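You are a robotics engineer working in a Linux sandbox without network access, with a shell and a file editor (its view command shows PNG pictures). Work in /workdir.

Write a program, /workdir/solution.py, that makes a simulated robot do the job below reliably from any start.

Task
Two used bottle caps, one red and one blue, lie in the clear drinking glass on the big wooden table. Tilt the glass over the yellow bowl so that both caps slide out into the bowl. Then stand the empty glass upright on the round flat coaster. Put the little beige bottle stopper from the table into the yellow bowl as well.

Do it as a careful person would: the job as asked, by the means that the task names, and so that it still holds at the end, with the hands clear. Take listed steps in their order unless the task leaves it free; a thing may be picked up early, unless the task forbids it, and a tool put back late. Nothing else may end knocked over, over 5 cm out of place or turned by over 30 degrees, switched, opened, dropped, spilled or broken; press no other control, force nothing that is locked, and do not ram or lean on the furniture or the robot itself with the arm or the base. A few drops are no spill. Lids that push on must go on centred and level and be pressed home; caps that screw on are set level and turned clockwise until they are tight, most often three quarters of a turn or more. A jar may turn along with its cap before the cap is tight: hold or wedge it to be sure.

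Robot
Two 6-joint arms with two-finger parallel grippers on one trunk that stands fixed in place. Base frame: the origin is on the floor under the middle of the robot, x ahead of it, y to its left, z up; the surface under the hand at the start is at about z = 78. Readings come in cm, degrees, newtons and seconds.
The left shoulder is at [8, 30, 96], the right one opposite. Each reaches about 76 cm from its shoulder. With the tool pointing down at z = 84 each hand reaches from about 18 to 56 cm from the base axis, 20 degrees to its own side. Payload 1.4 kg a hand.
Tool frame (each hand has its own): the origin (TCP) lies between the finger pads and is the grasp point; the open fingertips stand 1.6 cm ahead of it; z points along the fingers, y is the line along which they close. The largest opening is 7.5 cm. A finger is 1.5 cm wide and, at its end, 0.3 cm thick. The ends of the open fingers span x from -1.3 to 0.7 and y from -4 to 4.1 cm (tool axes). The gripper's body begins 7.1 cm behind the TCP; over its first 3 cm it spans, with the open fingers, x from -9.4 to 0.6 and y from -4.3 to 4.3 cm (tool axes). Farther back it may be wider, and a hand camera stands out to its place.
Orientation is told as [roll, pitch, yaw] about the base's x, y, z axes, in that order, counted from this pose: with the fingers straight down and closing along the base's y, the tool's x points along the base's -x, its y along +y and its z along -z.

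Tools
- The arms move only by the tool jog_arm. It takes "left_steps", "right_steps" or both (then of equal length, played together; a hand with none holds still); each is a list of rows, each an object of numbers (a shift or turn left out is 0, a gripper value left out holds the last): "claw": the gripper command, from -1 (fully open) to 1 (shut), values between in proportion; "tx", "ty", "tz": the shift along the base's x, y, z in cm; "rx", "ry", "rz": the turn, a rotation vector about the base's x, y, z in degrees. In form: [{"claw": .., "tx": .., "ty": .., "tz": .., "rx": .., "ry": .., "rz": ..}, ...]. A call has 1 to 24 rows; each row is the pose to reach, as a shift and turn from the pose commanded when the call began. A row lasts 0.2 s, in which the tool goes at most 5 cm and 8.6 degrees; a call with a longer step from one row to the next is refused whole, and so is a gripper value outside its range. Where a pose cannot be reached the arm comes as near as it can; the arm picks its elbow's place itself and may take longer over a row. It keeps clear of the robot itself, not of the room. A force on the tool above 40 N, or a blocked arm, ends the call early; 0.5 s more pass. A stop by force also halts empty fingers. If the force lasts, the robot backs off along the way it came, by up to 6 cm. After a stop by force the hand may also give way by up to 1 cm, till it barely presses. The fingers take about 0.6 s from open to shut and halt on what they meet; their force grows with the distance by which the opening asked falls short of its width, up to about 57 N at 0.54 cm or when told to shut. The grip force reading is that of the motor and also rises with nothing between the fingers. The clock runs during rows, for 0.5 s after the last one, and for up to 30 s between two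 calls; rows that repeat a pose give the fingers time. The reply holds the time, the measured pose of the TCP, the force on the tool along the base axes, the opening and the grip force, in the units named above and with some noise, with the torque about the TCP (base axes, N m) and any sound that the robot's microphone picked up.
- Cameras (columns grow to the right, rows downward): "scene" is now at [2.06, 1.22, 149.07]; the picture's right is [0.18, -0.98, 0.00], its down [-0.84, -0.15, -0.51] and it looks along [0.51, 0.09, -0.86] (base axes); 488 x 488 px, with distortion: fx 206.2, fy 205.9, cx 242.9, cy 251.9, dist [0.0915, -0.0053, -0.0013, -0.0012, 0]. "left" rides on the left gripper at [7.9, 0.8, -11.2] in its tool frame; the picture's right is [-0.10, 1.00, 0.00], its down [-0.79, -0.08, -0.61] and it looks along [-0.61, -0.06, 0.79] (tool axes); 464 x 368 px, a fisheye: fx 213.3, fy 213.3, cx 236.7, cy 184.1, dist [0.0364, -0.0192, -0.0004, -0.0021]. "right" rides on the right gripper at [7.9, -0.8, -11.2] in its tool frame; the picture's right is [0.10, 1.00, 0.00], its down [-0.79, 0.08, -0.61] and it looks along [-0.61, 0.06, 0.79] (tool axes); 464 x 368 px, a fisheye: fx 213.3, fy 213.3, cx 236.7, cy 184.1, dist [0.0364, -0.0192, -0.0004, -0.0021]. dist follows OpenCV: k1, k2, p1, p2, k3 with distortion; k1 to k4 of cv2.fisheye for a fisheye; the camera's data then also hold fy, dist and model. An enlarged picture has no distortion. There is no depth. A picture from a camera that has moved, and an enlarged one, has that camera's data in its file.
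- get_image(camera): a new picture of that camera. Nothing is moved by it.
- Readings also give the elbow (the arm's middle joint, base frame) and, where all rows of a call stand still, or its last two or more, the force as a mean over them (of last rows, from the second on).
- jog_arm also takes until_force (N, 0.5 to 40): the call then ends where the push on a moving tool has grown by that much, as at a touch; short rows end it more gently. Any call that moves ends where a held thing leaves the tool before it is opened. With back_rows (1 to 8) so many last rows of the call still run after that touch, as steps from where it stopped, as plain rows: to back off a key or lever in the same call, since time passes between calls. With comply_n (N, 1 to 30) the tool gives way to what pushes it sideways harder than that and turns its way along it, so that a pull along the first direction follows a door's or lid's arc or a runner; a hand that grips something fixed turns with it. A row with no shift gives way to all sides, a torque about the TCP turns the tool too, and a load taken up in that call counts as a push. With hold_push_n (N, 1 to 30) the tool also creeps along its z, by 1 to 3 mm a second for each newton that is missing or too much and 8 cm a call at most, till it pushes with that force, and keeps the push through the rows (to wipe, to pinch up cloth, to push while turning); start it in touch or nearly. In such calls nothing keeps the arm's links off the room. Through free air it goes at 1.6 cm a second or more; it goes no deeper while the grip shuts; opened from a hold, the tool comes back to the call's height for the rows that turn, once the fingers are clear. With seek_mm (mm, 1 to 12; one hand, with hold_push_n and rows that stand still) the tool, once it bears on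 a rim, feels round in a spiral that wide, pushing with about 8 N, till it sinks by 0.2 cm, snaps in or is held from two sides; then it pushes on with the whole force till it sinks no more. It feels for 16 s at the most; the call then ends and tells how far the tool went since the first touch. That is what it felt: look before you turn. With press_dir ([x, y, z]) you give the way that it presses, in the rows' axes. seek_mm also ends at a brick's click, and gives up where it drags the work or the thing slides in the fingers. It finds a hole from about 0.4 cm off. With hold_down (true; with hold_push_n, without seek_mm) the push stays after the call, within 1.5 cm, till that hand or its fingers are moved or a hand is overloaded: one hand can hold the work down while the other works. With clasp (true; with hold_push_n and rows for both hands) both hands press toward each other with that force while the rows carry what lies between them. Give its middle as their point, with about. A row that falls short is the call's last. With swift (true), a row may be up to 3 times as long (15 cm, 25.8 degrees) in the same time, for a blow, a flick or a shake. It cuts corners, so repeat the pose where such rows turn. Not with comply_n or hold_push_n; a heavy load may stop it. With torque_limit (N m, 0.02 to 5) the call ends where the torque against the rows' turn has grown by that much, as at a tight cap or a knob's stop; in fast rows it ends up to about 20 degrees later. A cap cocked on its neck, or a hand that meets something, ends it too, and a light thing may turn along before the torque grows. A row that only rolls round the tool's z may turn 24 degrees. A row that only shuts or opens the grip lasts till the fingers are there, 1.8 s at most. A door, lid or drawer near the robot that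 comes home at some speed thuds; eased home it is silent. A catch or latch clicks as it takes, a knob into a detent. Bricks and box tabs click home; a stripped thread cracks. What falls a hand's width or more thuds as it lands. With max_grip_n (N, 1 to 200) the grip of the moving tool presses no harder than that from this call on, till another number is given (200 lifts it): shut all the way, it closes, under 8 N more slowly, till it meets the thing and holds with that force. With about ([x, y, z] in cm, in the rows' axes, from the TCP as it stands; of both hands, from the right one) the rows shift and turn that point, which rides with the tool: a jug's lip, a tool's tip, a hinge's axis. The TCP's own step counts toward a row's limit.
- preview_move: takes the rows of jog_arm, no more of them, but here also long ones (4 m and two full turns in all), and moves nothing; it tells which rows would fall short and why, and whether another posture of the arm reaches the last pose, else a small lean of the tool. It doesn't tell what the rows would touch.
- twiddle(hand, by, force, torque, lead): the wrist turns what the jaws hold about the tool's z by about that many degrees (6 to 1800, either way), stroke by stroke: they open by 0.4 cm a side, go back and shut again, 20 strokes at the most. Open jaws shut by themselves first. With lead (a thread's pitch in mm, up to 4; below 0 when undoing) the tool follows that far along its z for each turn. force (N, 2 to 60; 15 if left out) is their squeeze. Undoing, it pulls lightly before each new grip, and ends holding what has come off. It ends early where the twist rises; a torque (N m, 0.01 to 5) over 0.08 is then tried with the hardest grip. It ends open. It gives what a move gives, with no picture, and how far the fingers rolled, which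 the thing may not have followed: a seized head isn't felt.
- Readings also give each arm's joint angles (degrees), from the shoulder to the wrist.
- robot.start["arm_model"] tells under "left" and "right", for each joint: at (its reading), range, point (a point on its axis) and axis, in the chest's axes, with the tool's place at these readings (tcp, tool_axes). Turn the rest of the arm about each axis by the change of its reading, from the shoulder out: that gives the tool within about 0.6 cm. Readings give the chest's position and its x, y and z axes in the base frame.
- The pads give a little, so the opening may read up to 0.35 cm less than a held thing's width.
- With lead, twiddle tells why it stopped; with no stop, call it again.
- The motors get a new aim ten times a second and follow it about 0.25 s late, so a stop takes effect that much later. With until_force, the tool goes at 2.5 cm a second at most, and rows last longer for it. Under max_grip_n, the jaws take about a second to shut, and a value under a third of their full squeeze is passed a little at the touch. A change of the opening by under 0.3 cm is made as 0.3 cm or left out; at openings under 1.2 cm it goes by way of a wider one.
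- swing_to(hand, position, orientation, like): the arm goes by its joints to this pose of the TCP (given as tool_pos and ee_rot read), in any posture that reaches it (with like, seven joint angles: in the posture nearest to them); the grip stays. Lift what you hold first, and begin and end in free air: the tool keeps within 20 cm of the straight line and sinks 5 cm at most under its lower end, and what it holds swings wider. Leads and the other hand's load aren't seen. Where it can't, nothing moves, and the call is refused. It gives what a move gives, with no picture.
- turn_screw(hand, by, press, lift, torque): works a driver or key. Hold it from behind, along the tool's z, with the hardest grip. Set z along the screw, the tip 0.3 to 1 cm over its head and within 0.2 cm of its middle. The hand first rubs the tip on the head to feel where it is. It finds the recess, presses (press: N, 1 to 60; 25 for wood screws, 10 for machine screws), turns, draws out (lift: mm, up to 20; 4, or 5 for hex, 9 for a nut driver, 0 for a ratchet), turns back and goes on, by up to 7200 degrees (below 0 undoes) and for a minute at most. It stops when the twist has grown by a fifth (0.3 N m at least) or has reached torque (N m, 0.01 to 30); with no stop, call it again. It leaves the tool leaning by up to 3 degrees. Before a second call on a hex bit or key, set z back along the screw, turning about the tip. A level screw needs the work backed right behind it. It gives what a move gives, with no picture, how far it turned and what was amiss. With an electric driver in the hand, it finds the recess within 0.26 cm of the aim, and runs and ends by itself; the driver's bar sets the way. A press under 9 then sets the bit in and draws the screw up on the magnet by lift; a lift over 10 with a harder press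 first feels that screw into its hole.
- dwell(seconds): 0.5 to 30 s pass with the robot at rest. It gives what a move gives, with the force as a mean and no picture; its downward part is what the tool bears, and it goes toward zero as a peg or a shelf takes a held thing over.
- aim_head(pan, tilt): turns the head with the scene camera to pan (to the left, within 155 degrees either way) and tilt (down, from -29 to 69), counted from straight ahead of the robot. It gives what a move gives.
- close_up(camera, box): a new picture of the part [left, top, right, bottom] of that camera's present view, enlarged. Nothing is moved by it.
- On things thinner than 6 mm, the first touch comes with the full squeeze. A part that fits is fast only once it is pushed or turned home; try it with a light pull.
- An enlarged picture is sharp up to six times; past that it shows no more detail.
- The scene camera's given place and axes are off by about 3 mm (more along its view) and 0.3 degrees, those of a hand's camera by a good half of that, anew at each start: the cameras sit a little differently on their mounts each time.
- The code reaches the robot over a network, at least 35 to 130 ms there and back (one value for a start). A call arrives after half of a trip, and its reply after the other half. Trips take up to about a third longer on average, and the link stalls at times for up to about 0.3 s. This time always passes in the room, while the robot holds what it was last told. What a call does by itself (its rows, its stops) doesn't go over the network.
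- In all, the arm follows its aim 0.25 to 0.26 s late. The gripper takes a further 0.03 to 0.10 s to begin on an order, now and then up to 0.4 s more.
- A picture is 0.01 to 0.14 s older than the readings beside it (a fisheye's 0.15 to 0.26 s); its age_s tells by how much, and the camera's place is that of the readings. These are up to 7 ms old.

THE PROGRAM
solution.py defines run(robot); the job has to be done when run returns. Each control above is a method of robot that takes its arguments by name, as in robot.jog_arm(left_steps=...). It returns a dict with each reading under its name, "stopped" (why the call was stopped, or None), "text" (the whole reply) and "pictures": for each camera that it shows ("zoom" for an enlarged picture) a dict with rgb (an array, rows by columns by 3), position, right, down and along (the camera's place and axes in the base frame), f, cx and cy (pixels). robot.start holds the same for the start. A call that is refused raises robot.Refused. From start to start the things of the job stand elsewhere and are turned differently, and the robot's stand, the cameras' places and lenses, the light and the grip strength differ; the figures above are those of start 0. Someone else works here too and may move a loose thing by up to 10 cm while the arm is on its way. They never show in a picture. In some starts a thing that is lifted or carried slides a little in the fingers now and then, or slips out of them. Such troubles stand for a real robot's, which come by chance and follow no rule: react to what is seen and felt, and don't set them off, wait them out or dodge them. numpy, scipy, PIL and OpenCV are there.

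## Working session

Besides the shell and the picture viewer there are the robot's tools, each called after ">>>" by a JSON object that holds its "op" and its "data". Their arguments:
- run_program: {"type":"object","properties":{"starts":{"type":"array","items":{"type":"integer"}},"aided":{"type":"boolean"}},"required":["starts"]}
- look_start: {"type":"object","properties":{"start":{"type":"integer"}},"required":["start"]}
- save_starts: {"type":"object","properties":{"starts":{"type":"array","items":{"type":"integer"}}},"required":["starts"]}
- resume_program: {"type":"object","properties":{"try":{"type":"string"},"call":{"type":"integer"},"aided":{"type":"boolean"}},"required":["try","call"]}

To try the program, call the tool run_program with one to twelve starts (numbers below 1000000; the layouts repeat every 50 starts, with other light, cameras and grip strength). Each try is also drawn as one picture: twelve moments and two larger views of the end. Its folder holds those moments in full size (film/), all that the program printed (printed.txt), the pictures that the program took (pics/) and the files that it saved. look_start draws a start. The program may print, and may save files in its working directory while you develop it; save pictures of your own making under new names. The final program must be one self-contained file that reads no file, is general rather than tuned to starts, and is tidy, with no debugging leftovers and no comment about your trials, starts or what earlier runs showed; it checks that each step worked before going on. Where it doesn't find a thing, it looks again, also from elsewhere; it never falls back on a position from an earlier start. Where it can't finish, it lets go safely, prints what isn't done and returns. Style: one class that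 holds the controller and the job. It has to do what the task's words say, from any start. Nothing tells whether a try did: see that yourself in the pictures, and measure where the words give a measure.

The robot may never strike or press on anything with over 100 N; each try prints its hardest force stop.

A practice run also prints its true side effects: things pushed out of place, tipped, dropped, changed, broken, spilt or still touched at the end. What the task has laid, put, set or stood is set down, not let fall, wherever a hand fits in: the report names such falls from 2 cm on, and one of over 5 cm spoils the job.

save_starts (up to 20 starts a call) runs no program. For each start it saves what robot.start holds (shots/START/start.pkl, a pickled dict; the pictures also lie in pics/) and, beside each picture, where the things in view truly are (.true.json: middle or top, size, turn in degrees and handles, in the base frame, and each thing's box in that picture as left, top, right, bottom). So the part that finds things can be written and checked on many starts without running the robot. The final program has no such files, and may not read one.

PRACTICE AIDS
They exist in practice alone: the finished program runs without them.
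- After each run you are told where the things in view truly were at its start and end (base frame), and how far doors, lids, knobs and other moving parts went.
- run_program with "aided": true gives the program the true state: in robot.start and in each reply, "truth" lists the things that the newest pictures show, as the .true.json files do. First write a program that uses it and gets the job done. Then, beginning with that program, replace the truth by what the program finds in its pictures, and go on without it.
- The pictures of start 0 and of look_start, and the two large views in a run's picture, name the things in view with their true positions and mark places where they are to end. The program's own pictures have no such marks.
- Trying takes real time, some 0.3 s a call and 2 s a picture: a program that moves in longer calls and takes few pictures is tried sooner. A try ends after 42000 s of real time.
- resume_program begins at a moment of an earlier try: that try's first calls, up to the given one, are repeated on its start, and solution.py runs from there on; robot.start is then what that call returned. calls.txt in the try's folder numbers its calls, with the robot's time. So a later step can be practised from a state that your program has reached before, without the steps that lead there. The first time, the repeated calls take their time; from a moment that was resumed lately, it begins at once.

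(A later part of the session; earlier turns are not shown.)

```bash
cd /workdir; ls -R runs | head -50; head -c 5000 runs/003_start0/printed.txt; cat runs/003_start0/calls.txt; ls
```

```text
runs:
003_start0

runs/003_start0:
calls.txt
film
film.png
log.pkl
pics
printed.txt
solution.py

runs/003_start0/film:
00_0s.png
01_0s.png
02_0s.png
03_1s.png
04_1s.png
05_1s.png
06_1s.png
07_1s.png
08_1s.png
09_5s.png
10_5s.png
11_5s.png

runs/003_start0/pics:
000_left.json
000_left.png
000_right.json
000_right.png
000_scene.json
000_scene.png
002_scene.json
002_scene.png
003_zoom.json
003_zoom.png
004_zoom.json
004_zoom.png
005_zoom.json
005_zoom.png
009_left.json
009_left.png
010_right.json
010_right.png
start 0.0 ['scene', 'right', 'left']
head 1.2 []
time: 1.2
left_tool_pos: [39.81, 30.12, 88.67]
left_ee_rot: [-0.3, -0.3, 0.1]
left_ft_force: [-0.9, 0.7, -0.4]
left_torque: [-0.02, 0.0, -0.03]
left_finger_gap: 7.49
left_finger_force: 0.1
left_joint angles: [-0.3, 26.6, 0.0, 93.0, 60.1, 89.7, -0.3]
left_elbow: [19.79, 30.11, 119.6]
right_tool_pos: [39.46, -29.88, 88.49]
right_ee_rot: [0.4, 0.6, 0.2]
right_ft_force: [-0.4, -0.6, -0.4]
right_torque: [0.0, 0.03, 0.04]
right_finger_gap: 7.49
right_finger_force: 0.1
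right_joint angles: [0.0, 26.8, 0.0, 93.3, 60.5, 89.6, -0.2]
right_elbow: [19.89, -30.01, 119.63]
chest position: [0.01, -0.01, 96.0]
chest axes: [[1.0, 0.0, 0.0], [0.0, 1.0, 0.0], [0.0, 0.0, 1.0]]
head pan, tilt: [0.0, 55.0]
img None ['scene']
taken
z1 None ['zoom']
2.49 times; it has an f, cx and cy of its own
{'position': array([  2.61,   0.  , 149.56]), 'right': array([ 3.e-04, -1.e+00,  0.e+00]), 'down': array([-8.192e-01, -2.000e-04, -5.735e-01]), 'along': array([ 5.735e-01,  1.000e-04, -8.192e-01]), 'f': 513.0, 'cx': 240.9, 'cy': 262.0, 'age_s': 0.026, 'rgb': (488, 488, 3)}
z2 None ['zoom']
{'position': array([  2.61,   0.  , 149.56]), 'right': array([ 2.e-04, -1.e+00,  0.e+00]), 'down': array([-8.192e-01, -2.000e-04, -5.735e-01]), 'along': array([ 5.735e-01,  1.000e-04, -8.192e-01]), 'f': 1261.3, 'cx': 200.6, 'cy': 285.6, 'age_s': 0.03, 'rgb': (488, 488, 3)}
z3 None ['zoom']
{'position': array([31.82, 30.9 , 99.92]), 'right': array([ 0.0945,  0.9956, -0.0045]), 'down': array([ 0.7823, -0.0714,  0.6188]), 'along': array([ 0.6157, -0.062 , -0.7855]), 'f': 414.1, 'cx': 250.0, 'cy': 189.3, 'age_s': 0.219, 'rgb': (464, 464, 3)}
jog 3.0 []
time: 3.0
left_tool_pos: [39.71, 22.03, 100.9]
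left_ee_rot: [-0.7, -0.9, -0.1]
left_ft_force: [-4.9, 1.6, -2.4]
left_torque: [-0.03, -0.04, 0.0]
left_finger_gap: 7.49
left_finger_force: 0.1
left_joint angles: [11.6, 26.7, 0.0, 64.6, 87.6, 89.5, 11.5]
left_elbow: [19.58, 27.2, 119.59]
left hand out of reach, approached as far as the arm can: row 5 (row 5: joint 4 at its end (1 is at the shoulder); short by 3.5 cm and 0.0 degrees)
right_tool_pos: [39.46, -29.89, 88.49]
right_ee_rot: [0.4, 0.6, 0.2]
right_ft_force: [0.2, 1.0, 1.1]
right_torque: [0.01, 0.03, 0.01]
right_finger_gap: 7.49
right_finger_force: 0.1
right_joint angles: [0.0, 26.8, 0.0, 93.3, 60.5, 89.6, -0.2]
right_elbow: [19.89, -30.01, 119.63]
left joints allow a turn about the tool's z of: [130.0, -110.0]
chest position: [0.01, -0.01, 96.0]
chest axes: [[1.0, 0.0, 0.0], [0.0, 1.0, 0.0], [0.0, 0.0, 1.0]]
head pan, tilt: [0.0, 55.0]
prev None []
{'stopped': None, 'text': 'left hand would fall short: row 1 (row 1: joint 4 at its end (1 is at the shoulder); short by 39.6 cm and 0.0 degrees; no clear posture reaches the last pose from here)', 'left hand would fall short': 'row 1 (row 1: joint 4 at its end (1 is at the shoulder); short by 39.6 cm and 0.0 degrees; no clear posture reaches the last pose from here)', 'truth': [{'name': 'ribbed glass', 'centre': [51.0, 0.0, 82.7], 'size': [6.8, 6.8, 9.3], 'yaw': 90.0, 'tilt': 0, 'foot_top_z': [78.0, 87.3]}, {'name': 'enamel bowl', 'centre': [59.2, 20.1, 81.1], 'size': [15.0, 14.3, 6.1], 'yaw': 83.0, 'tilt': 0, 'foot_top_z': [78.0, 84.1]}, {'name': 'cork coaster', 'centre': [63.5, -20.1, 78.3], 'size': [9.4, 9.4, 0.6], 'yaw': 62.0, 'tilt': 0, 'foot_top_z': [78.0, 78.6]}, {'name': 'cork', 'centre': [44.3, 19.3, 79.9], 'size': [2.2, 2.2, 3.8], 'yaw': -72.0, 'tilt': 0, 'foot_top_z': [78.0, 81.8]}], 'pictures': {}}
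dwell 4.6 []
time: 4.6
left_tool_pos: [39.72, 22.02, 100.9]
left_ee_rot: [-0.7, -0.9, -0.1]
left_ft_force: [-5.1, 1.6, -1.2]
left_mean force: [-4.9, 1.28, -2.18]
left_torque: [-0.03, -0.04, -0.04]
left_finger_gap: 7.49
left_finger_force: 0.1
left_joint angles: [11.6, 26.7, 0.0, 64.6, 87.6, 89.5, 11.5]
left_elbow: [19.58, 27.2, 119.59]
right_tool_pos: [39.46, -29.88, 88.49]
right_ee_rot: [0.4, 0.6, 0.2]
right_ft_force: [0.1, -0.4, -0.5]
right_mean force: [0.03, -0.1, 0.0]
right_torque: [0.0, 0.0, -0.03]
right_finger_gap: 7.49
right_finger_force: 0.0
right_joint angles: [0.0, 26.8, 0.0, 93.3, 60.5, 89.6, -0.2]
right_elbow: [19.89, -30.01, 119.63]
chest position: [0.01, -0.01, 96.0]
chest axes: [[1.0, 0.0, 0.0], [0.0, 1.0, 0.0], [0.0, 0.0, 1.0]]
head pan, tilt: [0.0, 55.0]
imgl None ['left']
taken
imgr None ['right']
taken
1 1.2 s aim_head
2 1.2 s get_image
3 1.3 s close_up
4 1.4 s close_up
5 1.4 s close_up
6 3.0 s jog_arm
7 3.1 s preview_move
8 4.6 s dwell
9 4.7 s get_image
10 4.8 s get_image
mont.py
pics
runs
shots
solution.py
start0
summ.py
v
```

View /workdir/runs/003_start0/pics/003_zoom.png

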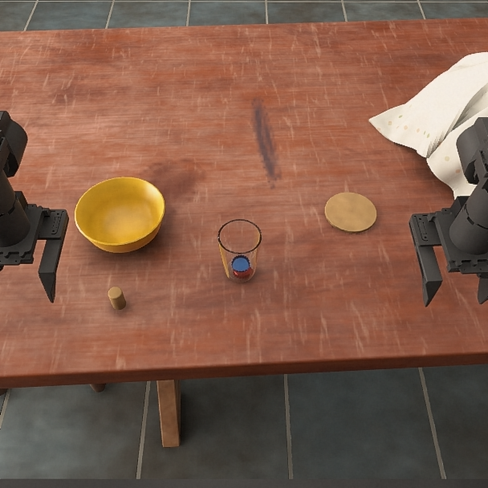

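View /workdir/runs/003_start0/pics/004_zoom.png

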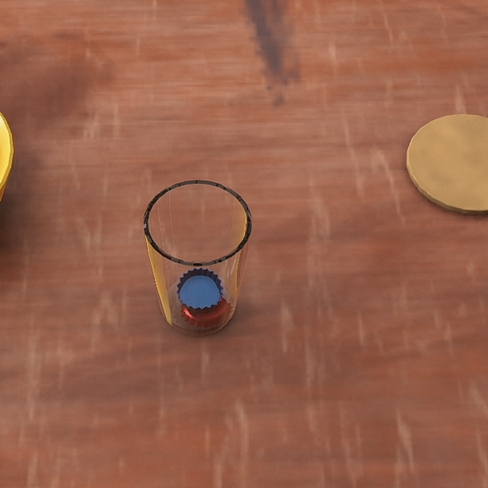

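View /workdir/runs/003_start0/pics/005_zoom.png

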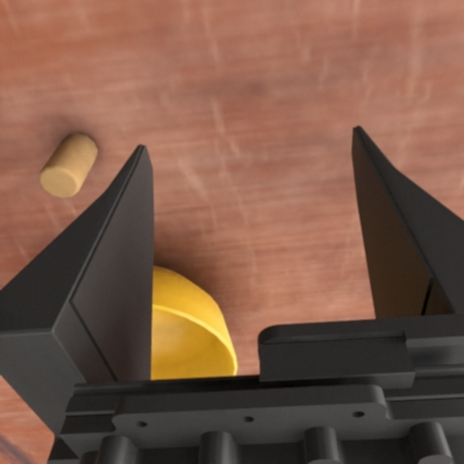

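View /workdir/runs/003_start0/film.png

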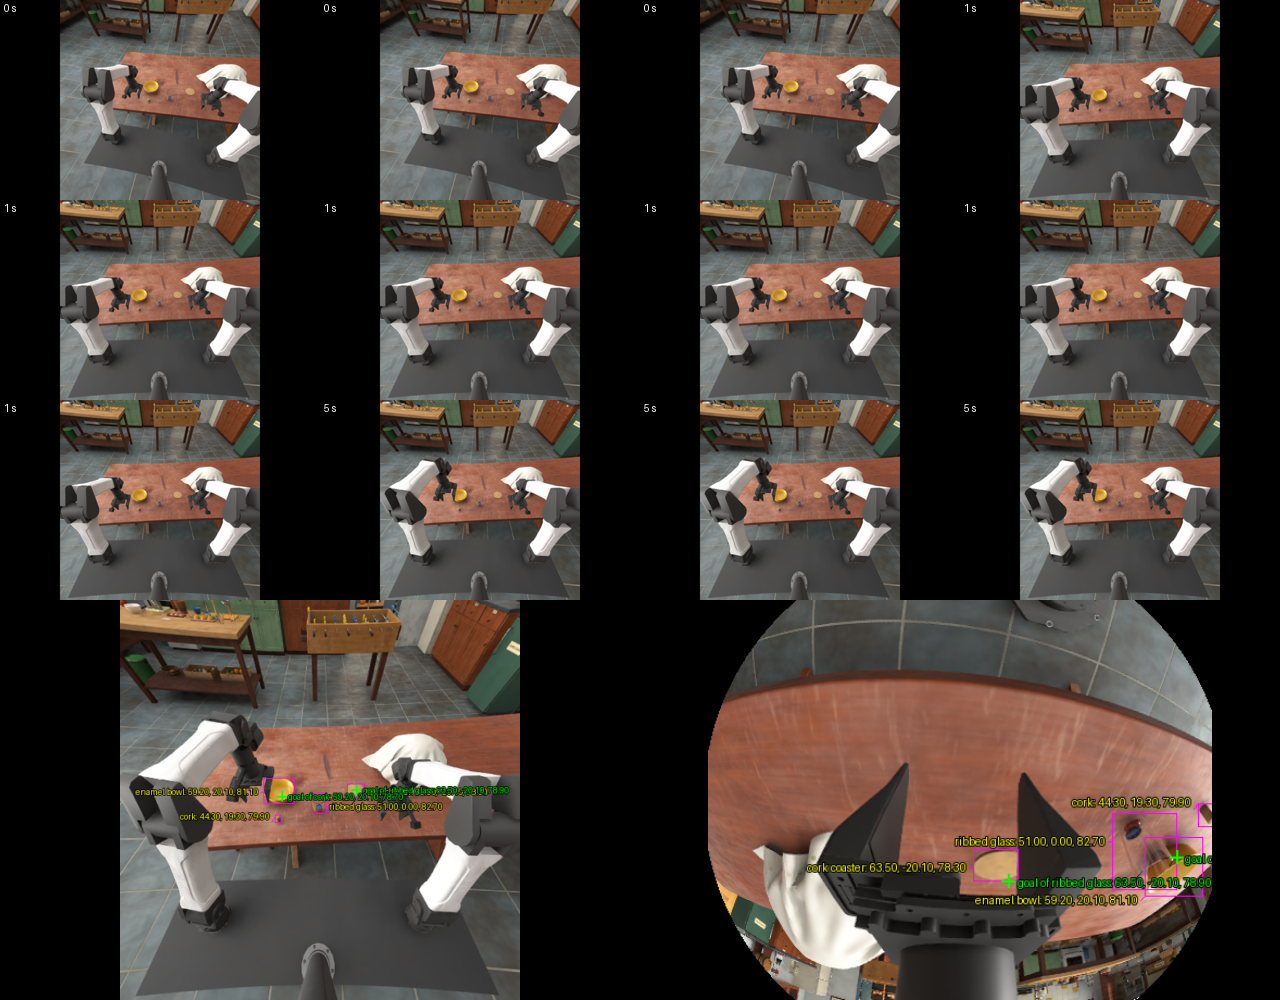

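```bash
cd /workdir; cat > lib.py <<'E'
import numpy as np, cv2, pickle, json
from scipy.spatial.transform import Rotation as Rot
D=np.pi/180
R0=np.diag([-1.,1.,-1.])
def rx(a): c,s=np.cos(a*D),np.sin(a*D); return np.array([[1,0,0],[0,c,-s],[0,s,c]])
def ry(a): c,s=np.cos(a*D),np.sin(a*D); return np.array([[c,0,s],[0,1,0],[-s,0,c]])
def rz(a): c,s=np.cos(a*D),np.sin(a*D); return np.array([[c,-s,0],[s,c,0],[0,0,1]])
def rpy2R(r): return rz(r[2])@ry(r[1])@rx(r[0])@R0
def R2rpy(R): return Rot.from_matrix(R@R0).as_euler('xyz',degrees=True)
def pose(r,h): return np.array(r[h+'_tool_pos'],float), rpy2R(r[h+'_ee_rot'])
L1,L2,L3,OFF=26.40,25.23,7.38,13.74
TW=np.array([4.4,0,16.65])
LO=np.array([-148,-88,2,-88,2,-118.]);HI=np.array([173,118,175,88,178,118.])
def fk(h,q,pts=False):
    s=1 if h=='left' else -1
    A=rz(-s*q[0]); sh=np.array([6,30*s,96.])+A@[2,0,0]
    up=np.array([0,0,1.])
    el=sh+A@ry(q[1])@up*L1
    wr=el+A@ry(q[1]+q[2]-OFF)@up*L2
    B=A@ry(q[1]+q[2]+q[3])
    W=wr+B@up*L3
    R=B@rx(-s*(q[4]-90))@rz(-s*q[5])
    p=W+R@TW
    return (p,R,(sh,el,wr,W)) if pts else (p,R)
def ik(h,p,R):
    s=1 if h=='left' else -1
    W=p-R@TW-np.array([6,30*s,96.])
    az=np.degrees(np.arctan2(W[1],W[0]))
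    M=rz(-az)@R
    t=np.degrees(np.arctan2(M[0,2],M[2,2]))%360
    if t>315:t-=360
    a=-np.degrees(np.arcsin(np.clip(M[1,2],-1,1)))
    b=np.degrees(np.arctan2(M[1,0],M[1,1]))
    r=np.hypot(W[0],W[1])-2-L3*np.sin(t*D); z=W[2]-L3*np.cos(t*D)
    d=np.hypot(r,z)
    c=(d*d-L1*L1-L2*L2)/(2*L1*L2)
    if abs(c)>1: return None
    e=np.degrees(np.arccos(c))
    q2=np.degrees(np.arctan2(r,z))-np.degrees(np.arctan2(L2*np.sin(e*D),L1+L2*np.cos(e*D)))
    q3=e+OFF
    return np.array([-s*az,q2,q3,t-q2-q3,90-s*a,-s*b])
def joints(r,h): q=r[h+'_joint angles']; return np.array(q[:2]+q[3:])
def camR(c): return np.stack([c['right'],c['down'],c['along']],1).astype(float)
def proj_cam(c,X):
    X=np.asarray(X,float); x,y,z=X[...,0],X[...,1],X[...,2]
    m=c.get('model')
    if m=='fisheye':
        r=np.hypot(x,y)+1e-12; t=np.arctan2(r,z); k=c['dist']; t2=t*t
        s=t*(1+t2*(k[0]+t2*(k[1]+t2*(k[2]+t2*k[3]))))/r; u,v=x*s,y*s
    else:
        u,v=x/z,y/z
        if m=='radial':
            k1,k2,p1,p2,k3=c['dist']; r2=u*u+v*v; g=1+r2*(k1+r2*(k2+r2*k3))
            u,v=u*g+2*p1*u*v+p2*(r2+2*u*u), v*g+p1*(r2+2*v*v)+2*p2*u*v
    return np.stack([c['cx']+c['f']*u,c['cy']+c.get('fy',c['f'])*v],-1)
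def proj(c,X): return proj_cam(c,(np.asarray(X,float)-c['position'])@camR(c))
def load(s): return pickle.load(open(f'shots/{s}/start.pkl','rb'))
def truth(s,c='scene'): return {t['name']:t for t in json.load(open(f'shots/{s}/pics/000_{c}.true.json'))['things']}
if __name__=='__main__':
    log=pickle.load(open('runs/003_start0/log.pkl','rb'))
    for n,r in log:
        if 'left_tool_pos' in r:
            for h in('left','right'):
                q=joints(r,h); p,R=fk(h,q); p2,R2=pose(r,h)
                print(n,h,(p-p2).round(2),(R2rpy(R)-r[h+'_ee_rot']).round(2),(ik(h,p2,R2)-q).round(2))
E
python3 lib.py
cat > t1.py <<'E'
from lib import *
from PIL import Image
ims=[]
for s in range(8):
    d=load(s)
    T={}
    for c in ('left','right','scene'): T.update(truth(s,c))
    for c in ('left','right'):
        cam=d['pictures'][c]; im=cam['rgb'].copy()
        a=np.linspace(0,2*np.pi,40)
        for n,t in T.items():
            if 'bread' in n: continue
            r=t['size'][0]/2
            P=np.stack([t['centre'][0]+r*np.cos(a),t['centre'][1]+r*np.sin(a),0*a+t['foot_top_z'][1]],1)
            for u in proj(cam,P): cv2.circle(im,tuple(int(round(x)) for x in u),0,(0,255,255),-1)
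        ims.append(im)
Image.fromarray(np.vstack([np.hstack(ims[i*4:i*4+4]) for i in range(4)])).save('v/m0.png')
E
python3 t1.py
```

```text
start left [ 0.01  0.01 -0.01] [ 0. -0. -0.] [ 0.02 -0.02  0.    0.02 -0.    0.02]
start right [ 0.   -0.01 -0.02] [ 0. -0.  0.] [ 0.01 -0.01 -0.04  0.05  0.    0.01]
head left [ 0.01 -0.01 -0.01] [ 0.  -0.  -0.1] [-0.02 -0.02  0.    0.02 -0.    0.08]
head right [ 0.   -0.02 -0.01] [ 0. -0.  0.] [ 0.03 -0.01 -0.02  0.03  0.    0.03]
jog left [0.03 0.   0.02] [-0.01 -0.08  0.  ] [ 0.01  0.    0.05  0.02 -0.01  0.01]
jog right [ 0.   -0.01 -0.01] [ 0. -0.  0.] [ 0.01 -0.01 -0.02  0.03  0.    0.01]
dwell left [0.02 0.01 0.02] [-0.01 -0.08  0.  ] [ 0.02  0.04  0.    0.04 -0.01  0.02]
dwell right [ 0.   -0.02 -0.01] [ 0. -0.  0.] [ 0.03 -0.01 -0.02  0.03  0.    0.03]
```

View /workdir/v/m0.png

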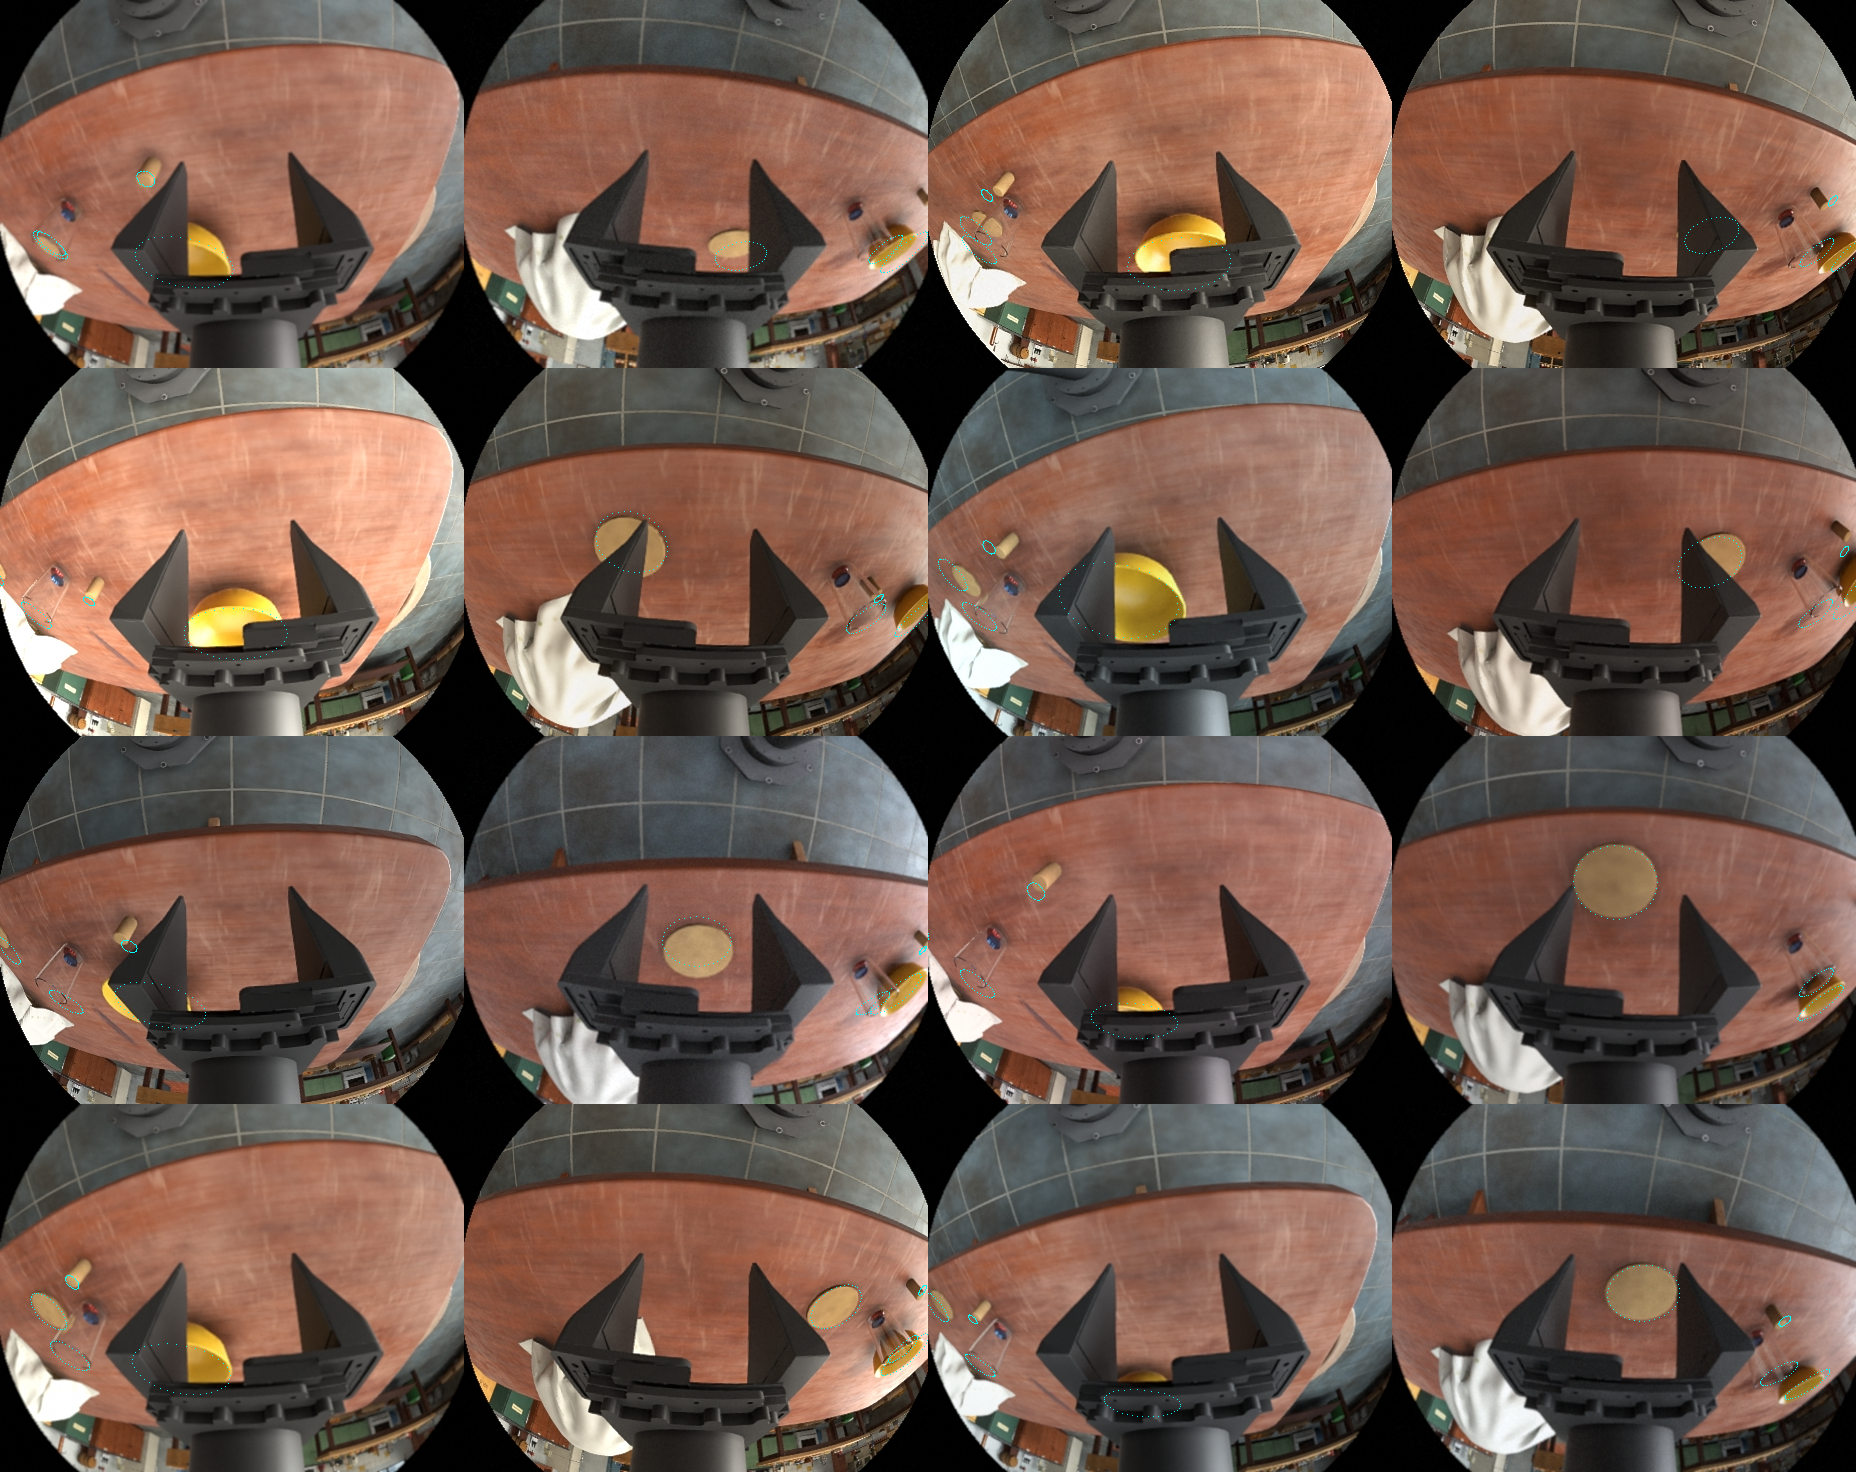

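```bash
cd /workdir; cat > devbase.py <<'E'
class Dev:
    def __init__(s,robot):
        s.r=robot; s.st=robot.start; s.log=[('start',robot.start,None)]
    def call(s,n,tag=None,**k):
        r=getattr(s.r,n)(**k)
        if 'left_tool_pos' in r: s.st=r
        s.log.append((tag or n,r,s.st))
        if r.get('stopped') or 'out of reach' in r['text']: print('!!',n,r.get('stopped'),[l for l in r['text'].split('\n') if 'reach' in l])
        return r
    def path(s,h,poses,claw=None,**k):
        p0,Ra=pose(s.st,h); rows=[]
        for p,R in poses:
            v=Rot.from_matrix(R@Ra.T).as_rotvec(degrees=True); d=p-p0
            rows.append(dict(tx=d[0],ty=d[1],tz=d[2],rx=v[0],ry=v[1],rz=v[2]))
            if claw is not None: rows[-1]['claw']=claw
        rows=[{a:float(b) for a,b in r.items()} for r in rows]
        return s.call('jog_arm',**{h+'_steps':rows},**k)
    def goq(s,h,q,claw=None):
        while True:
            q0=joints(s.st,h); n=1
            while True:
                P=[fk(h,q0+(q-q0)*i/n) for i in range(n+1)]
                if all(np.linalg.norm(a[0]-b[0])<4 and Rot.from_matrix(a[1]@b[1].T).magnitude()<7.5*D for a,b in zip(P,P[1:])): break
                n+=1
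            s.path(h,P[1:25],claw)
            if n<=24: break
        print(h,'err q',(joints(s.st,h)-q).round(1),'p',(pose(s.st,h)[0]-fk(h,q)[0]).round(2),'F',s.st[h+'_ft_force'])
    def go(s,h,p,R,claw=None):
        q=ik(h,np.array(p,float),R); assert q is not None and (q>LO).all() and (q<HI).all(),q
        s.goq(h,q,claw)
    def zoom(s,X,size,tag=None):
        c=s.scene; u=proj(c,X); 
        u=np.clip(u,size/2,488-size/2)
        return s.call('close_up',tag,camera='scene',box=[int(u[0]-size/2),int(u[1]-size/2),int(u[0]+size/2),int(u[1]+size/2)])
    def head(s,pan,tilt):
        s.call('aim_head',pan=pan,tilt=tilt); s.scene=s.call('get_image',camera='scene')['pictures']['scene']
def toolR(yaw,pitch,roll=0): return rz(yaw)@ry(90+pitch)@rz(roll)@np.diag([1,1,1.])
E
cat > body.py <<'E'
def run(robot):
    d=Dev(robot)
    d.goq('left',np.array([-35,0,70,60,90,0.])); d.goq('right',np.array([-35,0,70,60,90,0.]))
    d.head(0,55)
    d.zoom([54,0,78],240,'mosaic')
    for y in (25,0,-25): d.zoom([52,y,78],120,'mosaic')
    d.zoom([51,0,82],40,'glass'); d.zoom([59,20,81],60,'bowl'); d.zoom([44,19,80],30,'cork')
    for roll in (90,0,-90):
        d.go('left',[48,8,112],toolR(-25,-30 if 0 else 0,roll) )
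        d.call('dwell',seconds=0.5)
        p,R=pose(d.st,'left'); d.zoom(p-R[:,2]*9,150,'grip')
    d.go('left',[48,8,112],toolR(-25,-35,90))
    p,R=pose(d.st,'left'); d.zoom(p-R[:,2]*9,150,'grip')
    for back in (14,10,7):
      for pitch in (35,45,55):
        R=toolR(-34,pitch)
        d.go('left',np.array([51,0,83+ (3 if pitch==35 else 0)])-back*R[:,2],R); d.call('dwell',seconds=0.5)
        d.call('get_image','hand',camera='left')
    d.call('close_up','handzoom',camera='left',box=[130,100,330,300])
    pickle.dump(d.log,open('log.pkl','wb'))
E
mk(){ sed '/^if __name__/,$d' lib.py > solution.py; cat devbase.py body.py >> solution.py; }; mk
python3 -c "
from solution import *
for a in [(-25,0,90),(-25,0,0),(-25,0,-90),(-25,-35,90)]: print(ik('left',np.array([48,8,112.]),toolR(*a)).round())
print(toolR(0,90).round(2), fk('left',np.array([-35,0,70,60,90,0.])))
for back in (14,10,7):
  for pitch in (35,45,55):
    R=toolR(-34,pitch); print(ik('left',np.array([51,0,83])-back*R[:,2],R).round())
"
```

```text
[ 37.  -2. 130. -38. 102. -90.]
[ 29.  -7. 124. -27.  94.  -0.]
[ 21.  -3. 131. -38.  86.  90.]
[  36.   28.  132. -106.   99.  -96.]
[[-1.  0.  0.]
 [ 0.  1.  0.]
 [-0.  0. -1.]] (array([ 37.58667233,  52.11722607, 117.59659361]), array([[-0.52654078, -0.57357644,  0.62750687],
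       [-0.36868783,  0.81915204,  0.43938504],
       [-0.76604444,  0.        , -0.64278761]]))
[ 33.   5. 132. -12.  90.  -0.]
[ 34.  10. 114.  10.  90.  -0.]
[34. 20. 93. 32. 90. -0.]
[ 34.  15. 127. -16.  90.  -0.]
[ 34.  18. 111.   6.  90.  -0.]
[34. 26. 92. 27. 90. -0.]
[ 34.  22. 122. -18.  90.  -0.]
[ 34.  25. 107.   3.  90.  -0.]
[34. 32. 90. 24. 90. -0.]
```

```bash
cd /workdir; sed -i "s/toolR(-25,-35,90)/toolR(-25,-12,90)/" body.py; cat > mk.sh <<'E'
sed '/^if __name__/,$d' lib.py > solution.py; cat devbase.py body.py >> solution.py
E
sh mk.sh
```

```text
(no output)
```

>>> {"op": "run_program", "data": {"starts": [0], "aided": true}}

```text
start 0: the program ran to its end; ended at 50 s after 51 calls; force stops 0; side effects: none; picture: runs/004_start0/film.png
truly, at the start (base frame, cm): ribbed glass middle [51.0, 0.0, 82.7], turned 90.0 degrees; enamel bowl middle [59.2, 20.1, 81.1], turned 83.0 degrees; cork coaster middle [63.5, -20.1, 78.3], turned 62.0 degrees; cork middle [44.3, 19.3, 79.9], turned -72.0 degrees
truly, at the end (base frame, cm): ribbed glass middle [51.0, 0.0, 82.7], turned 90.0 degrees; enamel bowl middle [59.2, 20.1, 81.1], turned 83.0 degrees; cork coaster middle [63.5, -20.1, 78.3], turned 62.0 degrees; cork middle [44.3, 19.3, 79.9], turned -72.0 degrees
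left err q [ 0.5  0.6  0.2  0.1  0.3 -0.1] p [ 0.25 -0.07 -0.55] F [-1.8, -3.1, -7.0]
right err q [ 0.1  0.4  0.5 -0.3  0.3  0.1] p [ 0.14 -0.11 -0.45] F [-0.3, 1.9, -4.1]
left err q [-0.5 -0.5 -0.9  2.4 -1.4  0.5] p [ 0.13 -0.04  0.1 ] F [4.1, -2.2, 1.4]
left err q [ 1.  -0.3  0.3  0.5  1.9 -0.6] p [-0.29 -0.11 -0.31] F [-0.8, 0.1, -2.9]
left err q [ 0.2 -1.6 -1.1  2.5  0.9  0.3] p [-0.15  0.14  1.19] F [0.9, -0.9, 4.2]
left err q [ 0.1  0.4  0.  -0.3  0.1 -0.3] p [-0.01 -0.14 -0.17] F [0.4, 1.8, 1.7]
left err q [ 0.2  0.6  1.4 -1.4  0.1 -0.4] p [-0.31  0.03 -0.95] F [1.8, -2.4, -2.7]
left err q [ 0.1 -1.1 -0.2  0.4 -0.2 -0.1] p [-0.01 -0.1   0.87] F [-4.0, 3.0, -0.2]
left err q [-0.2 -0.3  0.3 -0.2 -0.4 -0.1] p [-0.04  0.05  0.07] F [-5.8, 4.0, -2.1]
left err q [-0.   1.5 -1.2  0.8  0.1  0.1] p [ 0.26 -0.1  -0.54] F [5.2, -3.5, -0.4]
left err q [ 0.  -1.6  1.5 -1.4  0.1  0.3] p [-0.15  0.09  0.6 ] F [-4.6, 2.7, 0.2]
left err q [-0.1 -0.3  0.6 -0.6  0.   0.2] p [0.07 0.08 0.04] F [-5.1, 2.9, 0.0]
left err q [ 0.2  1.4 -1.3  1.4  0.4  0.1] p [ 0.12 -0.09 -0.66] F [5.4, -3.9, -0.7]
left err q [-0.1 -1.5  1.1 -0.7 -0.2 -0.1] p [-0.12  0.16  0.67] F [-8.2, 4.2, -0.6]
left err q [-0.1 -0.5  0.5 -0.4 -0.3 -0.1] p [0.01 0.02 0.17] F [-5.3, 3.9, -1.0]
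```

```bash
cd /workdir; cat > t2.py <<'E'
from lib import *
from PIL import Image
log=pickle.load(open('runs/004_start0/log.pkl','rb'))
def pics(tag): return [(list(r['pictures'].values())[0],st) for n,r,st in log if n==tag]
ims=[]
for i,(c,st) in enumerate(pics('grip')):
    im=cv2.resize(c['rgb'],None,fx=2,fy=2,interpolation=cv2.INTER_CUBIC)
    im=(255*(im/255.)**0.6).astype(np.uint8)
    p,R=pose(st,'left')
    up=np.sign(R[2,1]) if i!=1 else 0
    for x in range(-12,13,2):
        for z in range(-24,5,2):
            if i==1: X=p+R@[0,x,z]
            else: X=p+R@[x,3.75*up,z]
            u=proj(c,X)*2+0.5
            cv2.circle(im,(int(u[0]),int(u[1])),3 if x==0 and z==0 else 1,(0,255,255) if (x%10 and z%10) else (0,255,0),-1)
    ims.append(im)
Image.fromarray(np.vstack([np.hstack(ims[:2]),np.hstack(ims[2:])])).save('v/m0.png')
ims=[c['rgb'] for t in('mosaic','glass','bowl','cork') for c,_ in pics(t)]; ims.append(ims[-1]*0)
Image.fromarray(np.vstack([np.hstack(ims[:4]),np.hstack(ims[4:])])).save('v/m1.png')
ims=[c['rgb'] for c,_ in pics('hand')]
Image.fromarray(np.vstack([np.hstack(ims[i*3:i*3+3]) for i in range(3)])).save('v/m2.png')
E
python3 t2.py
```

```text
(no output)
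```

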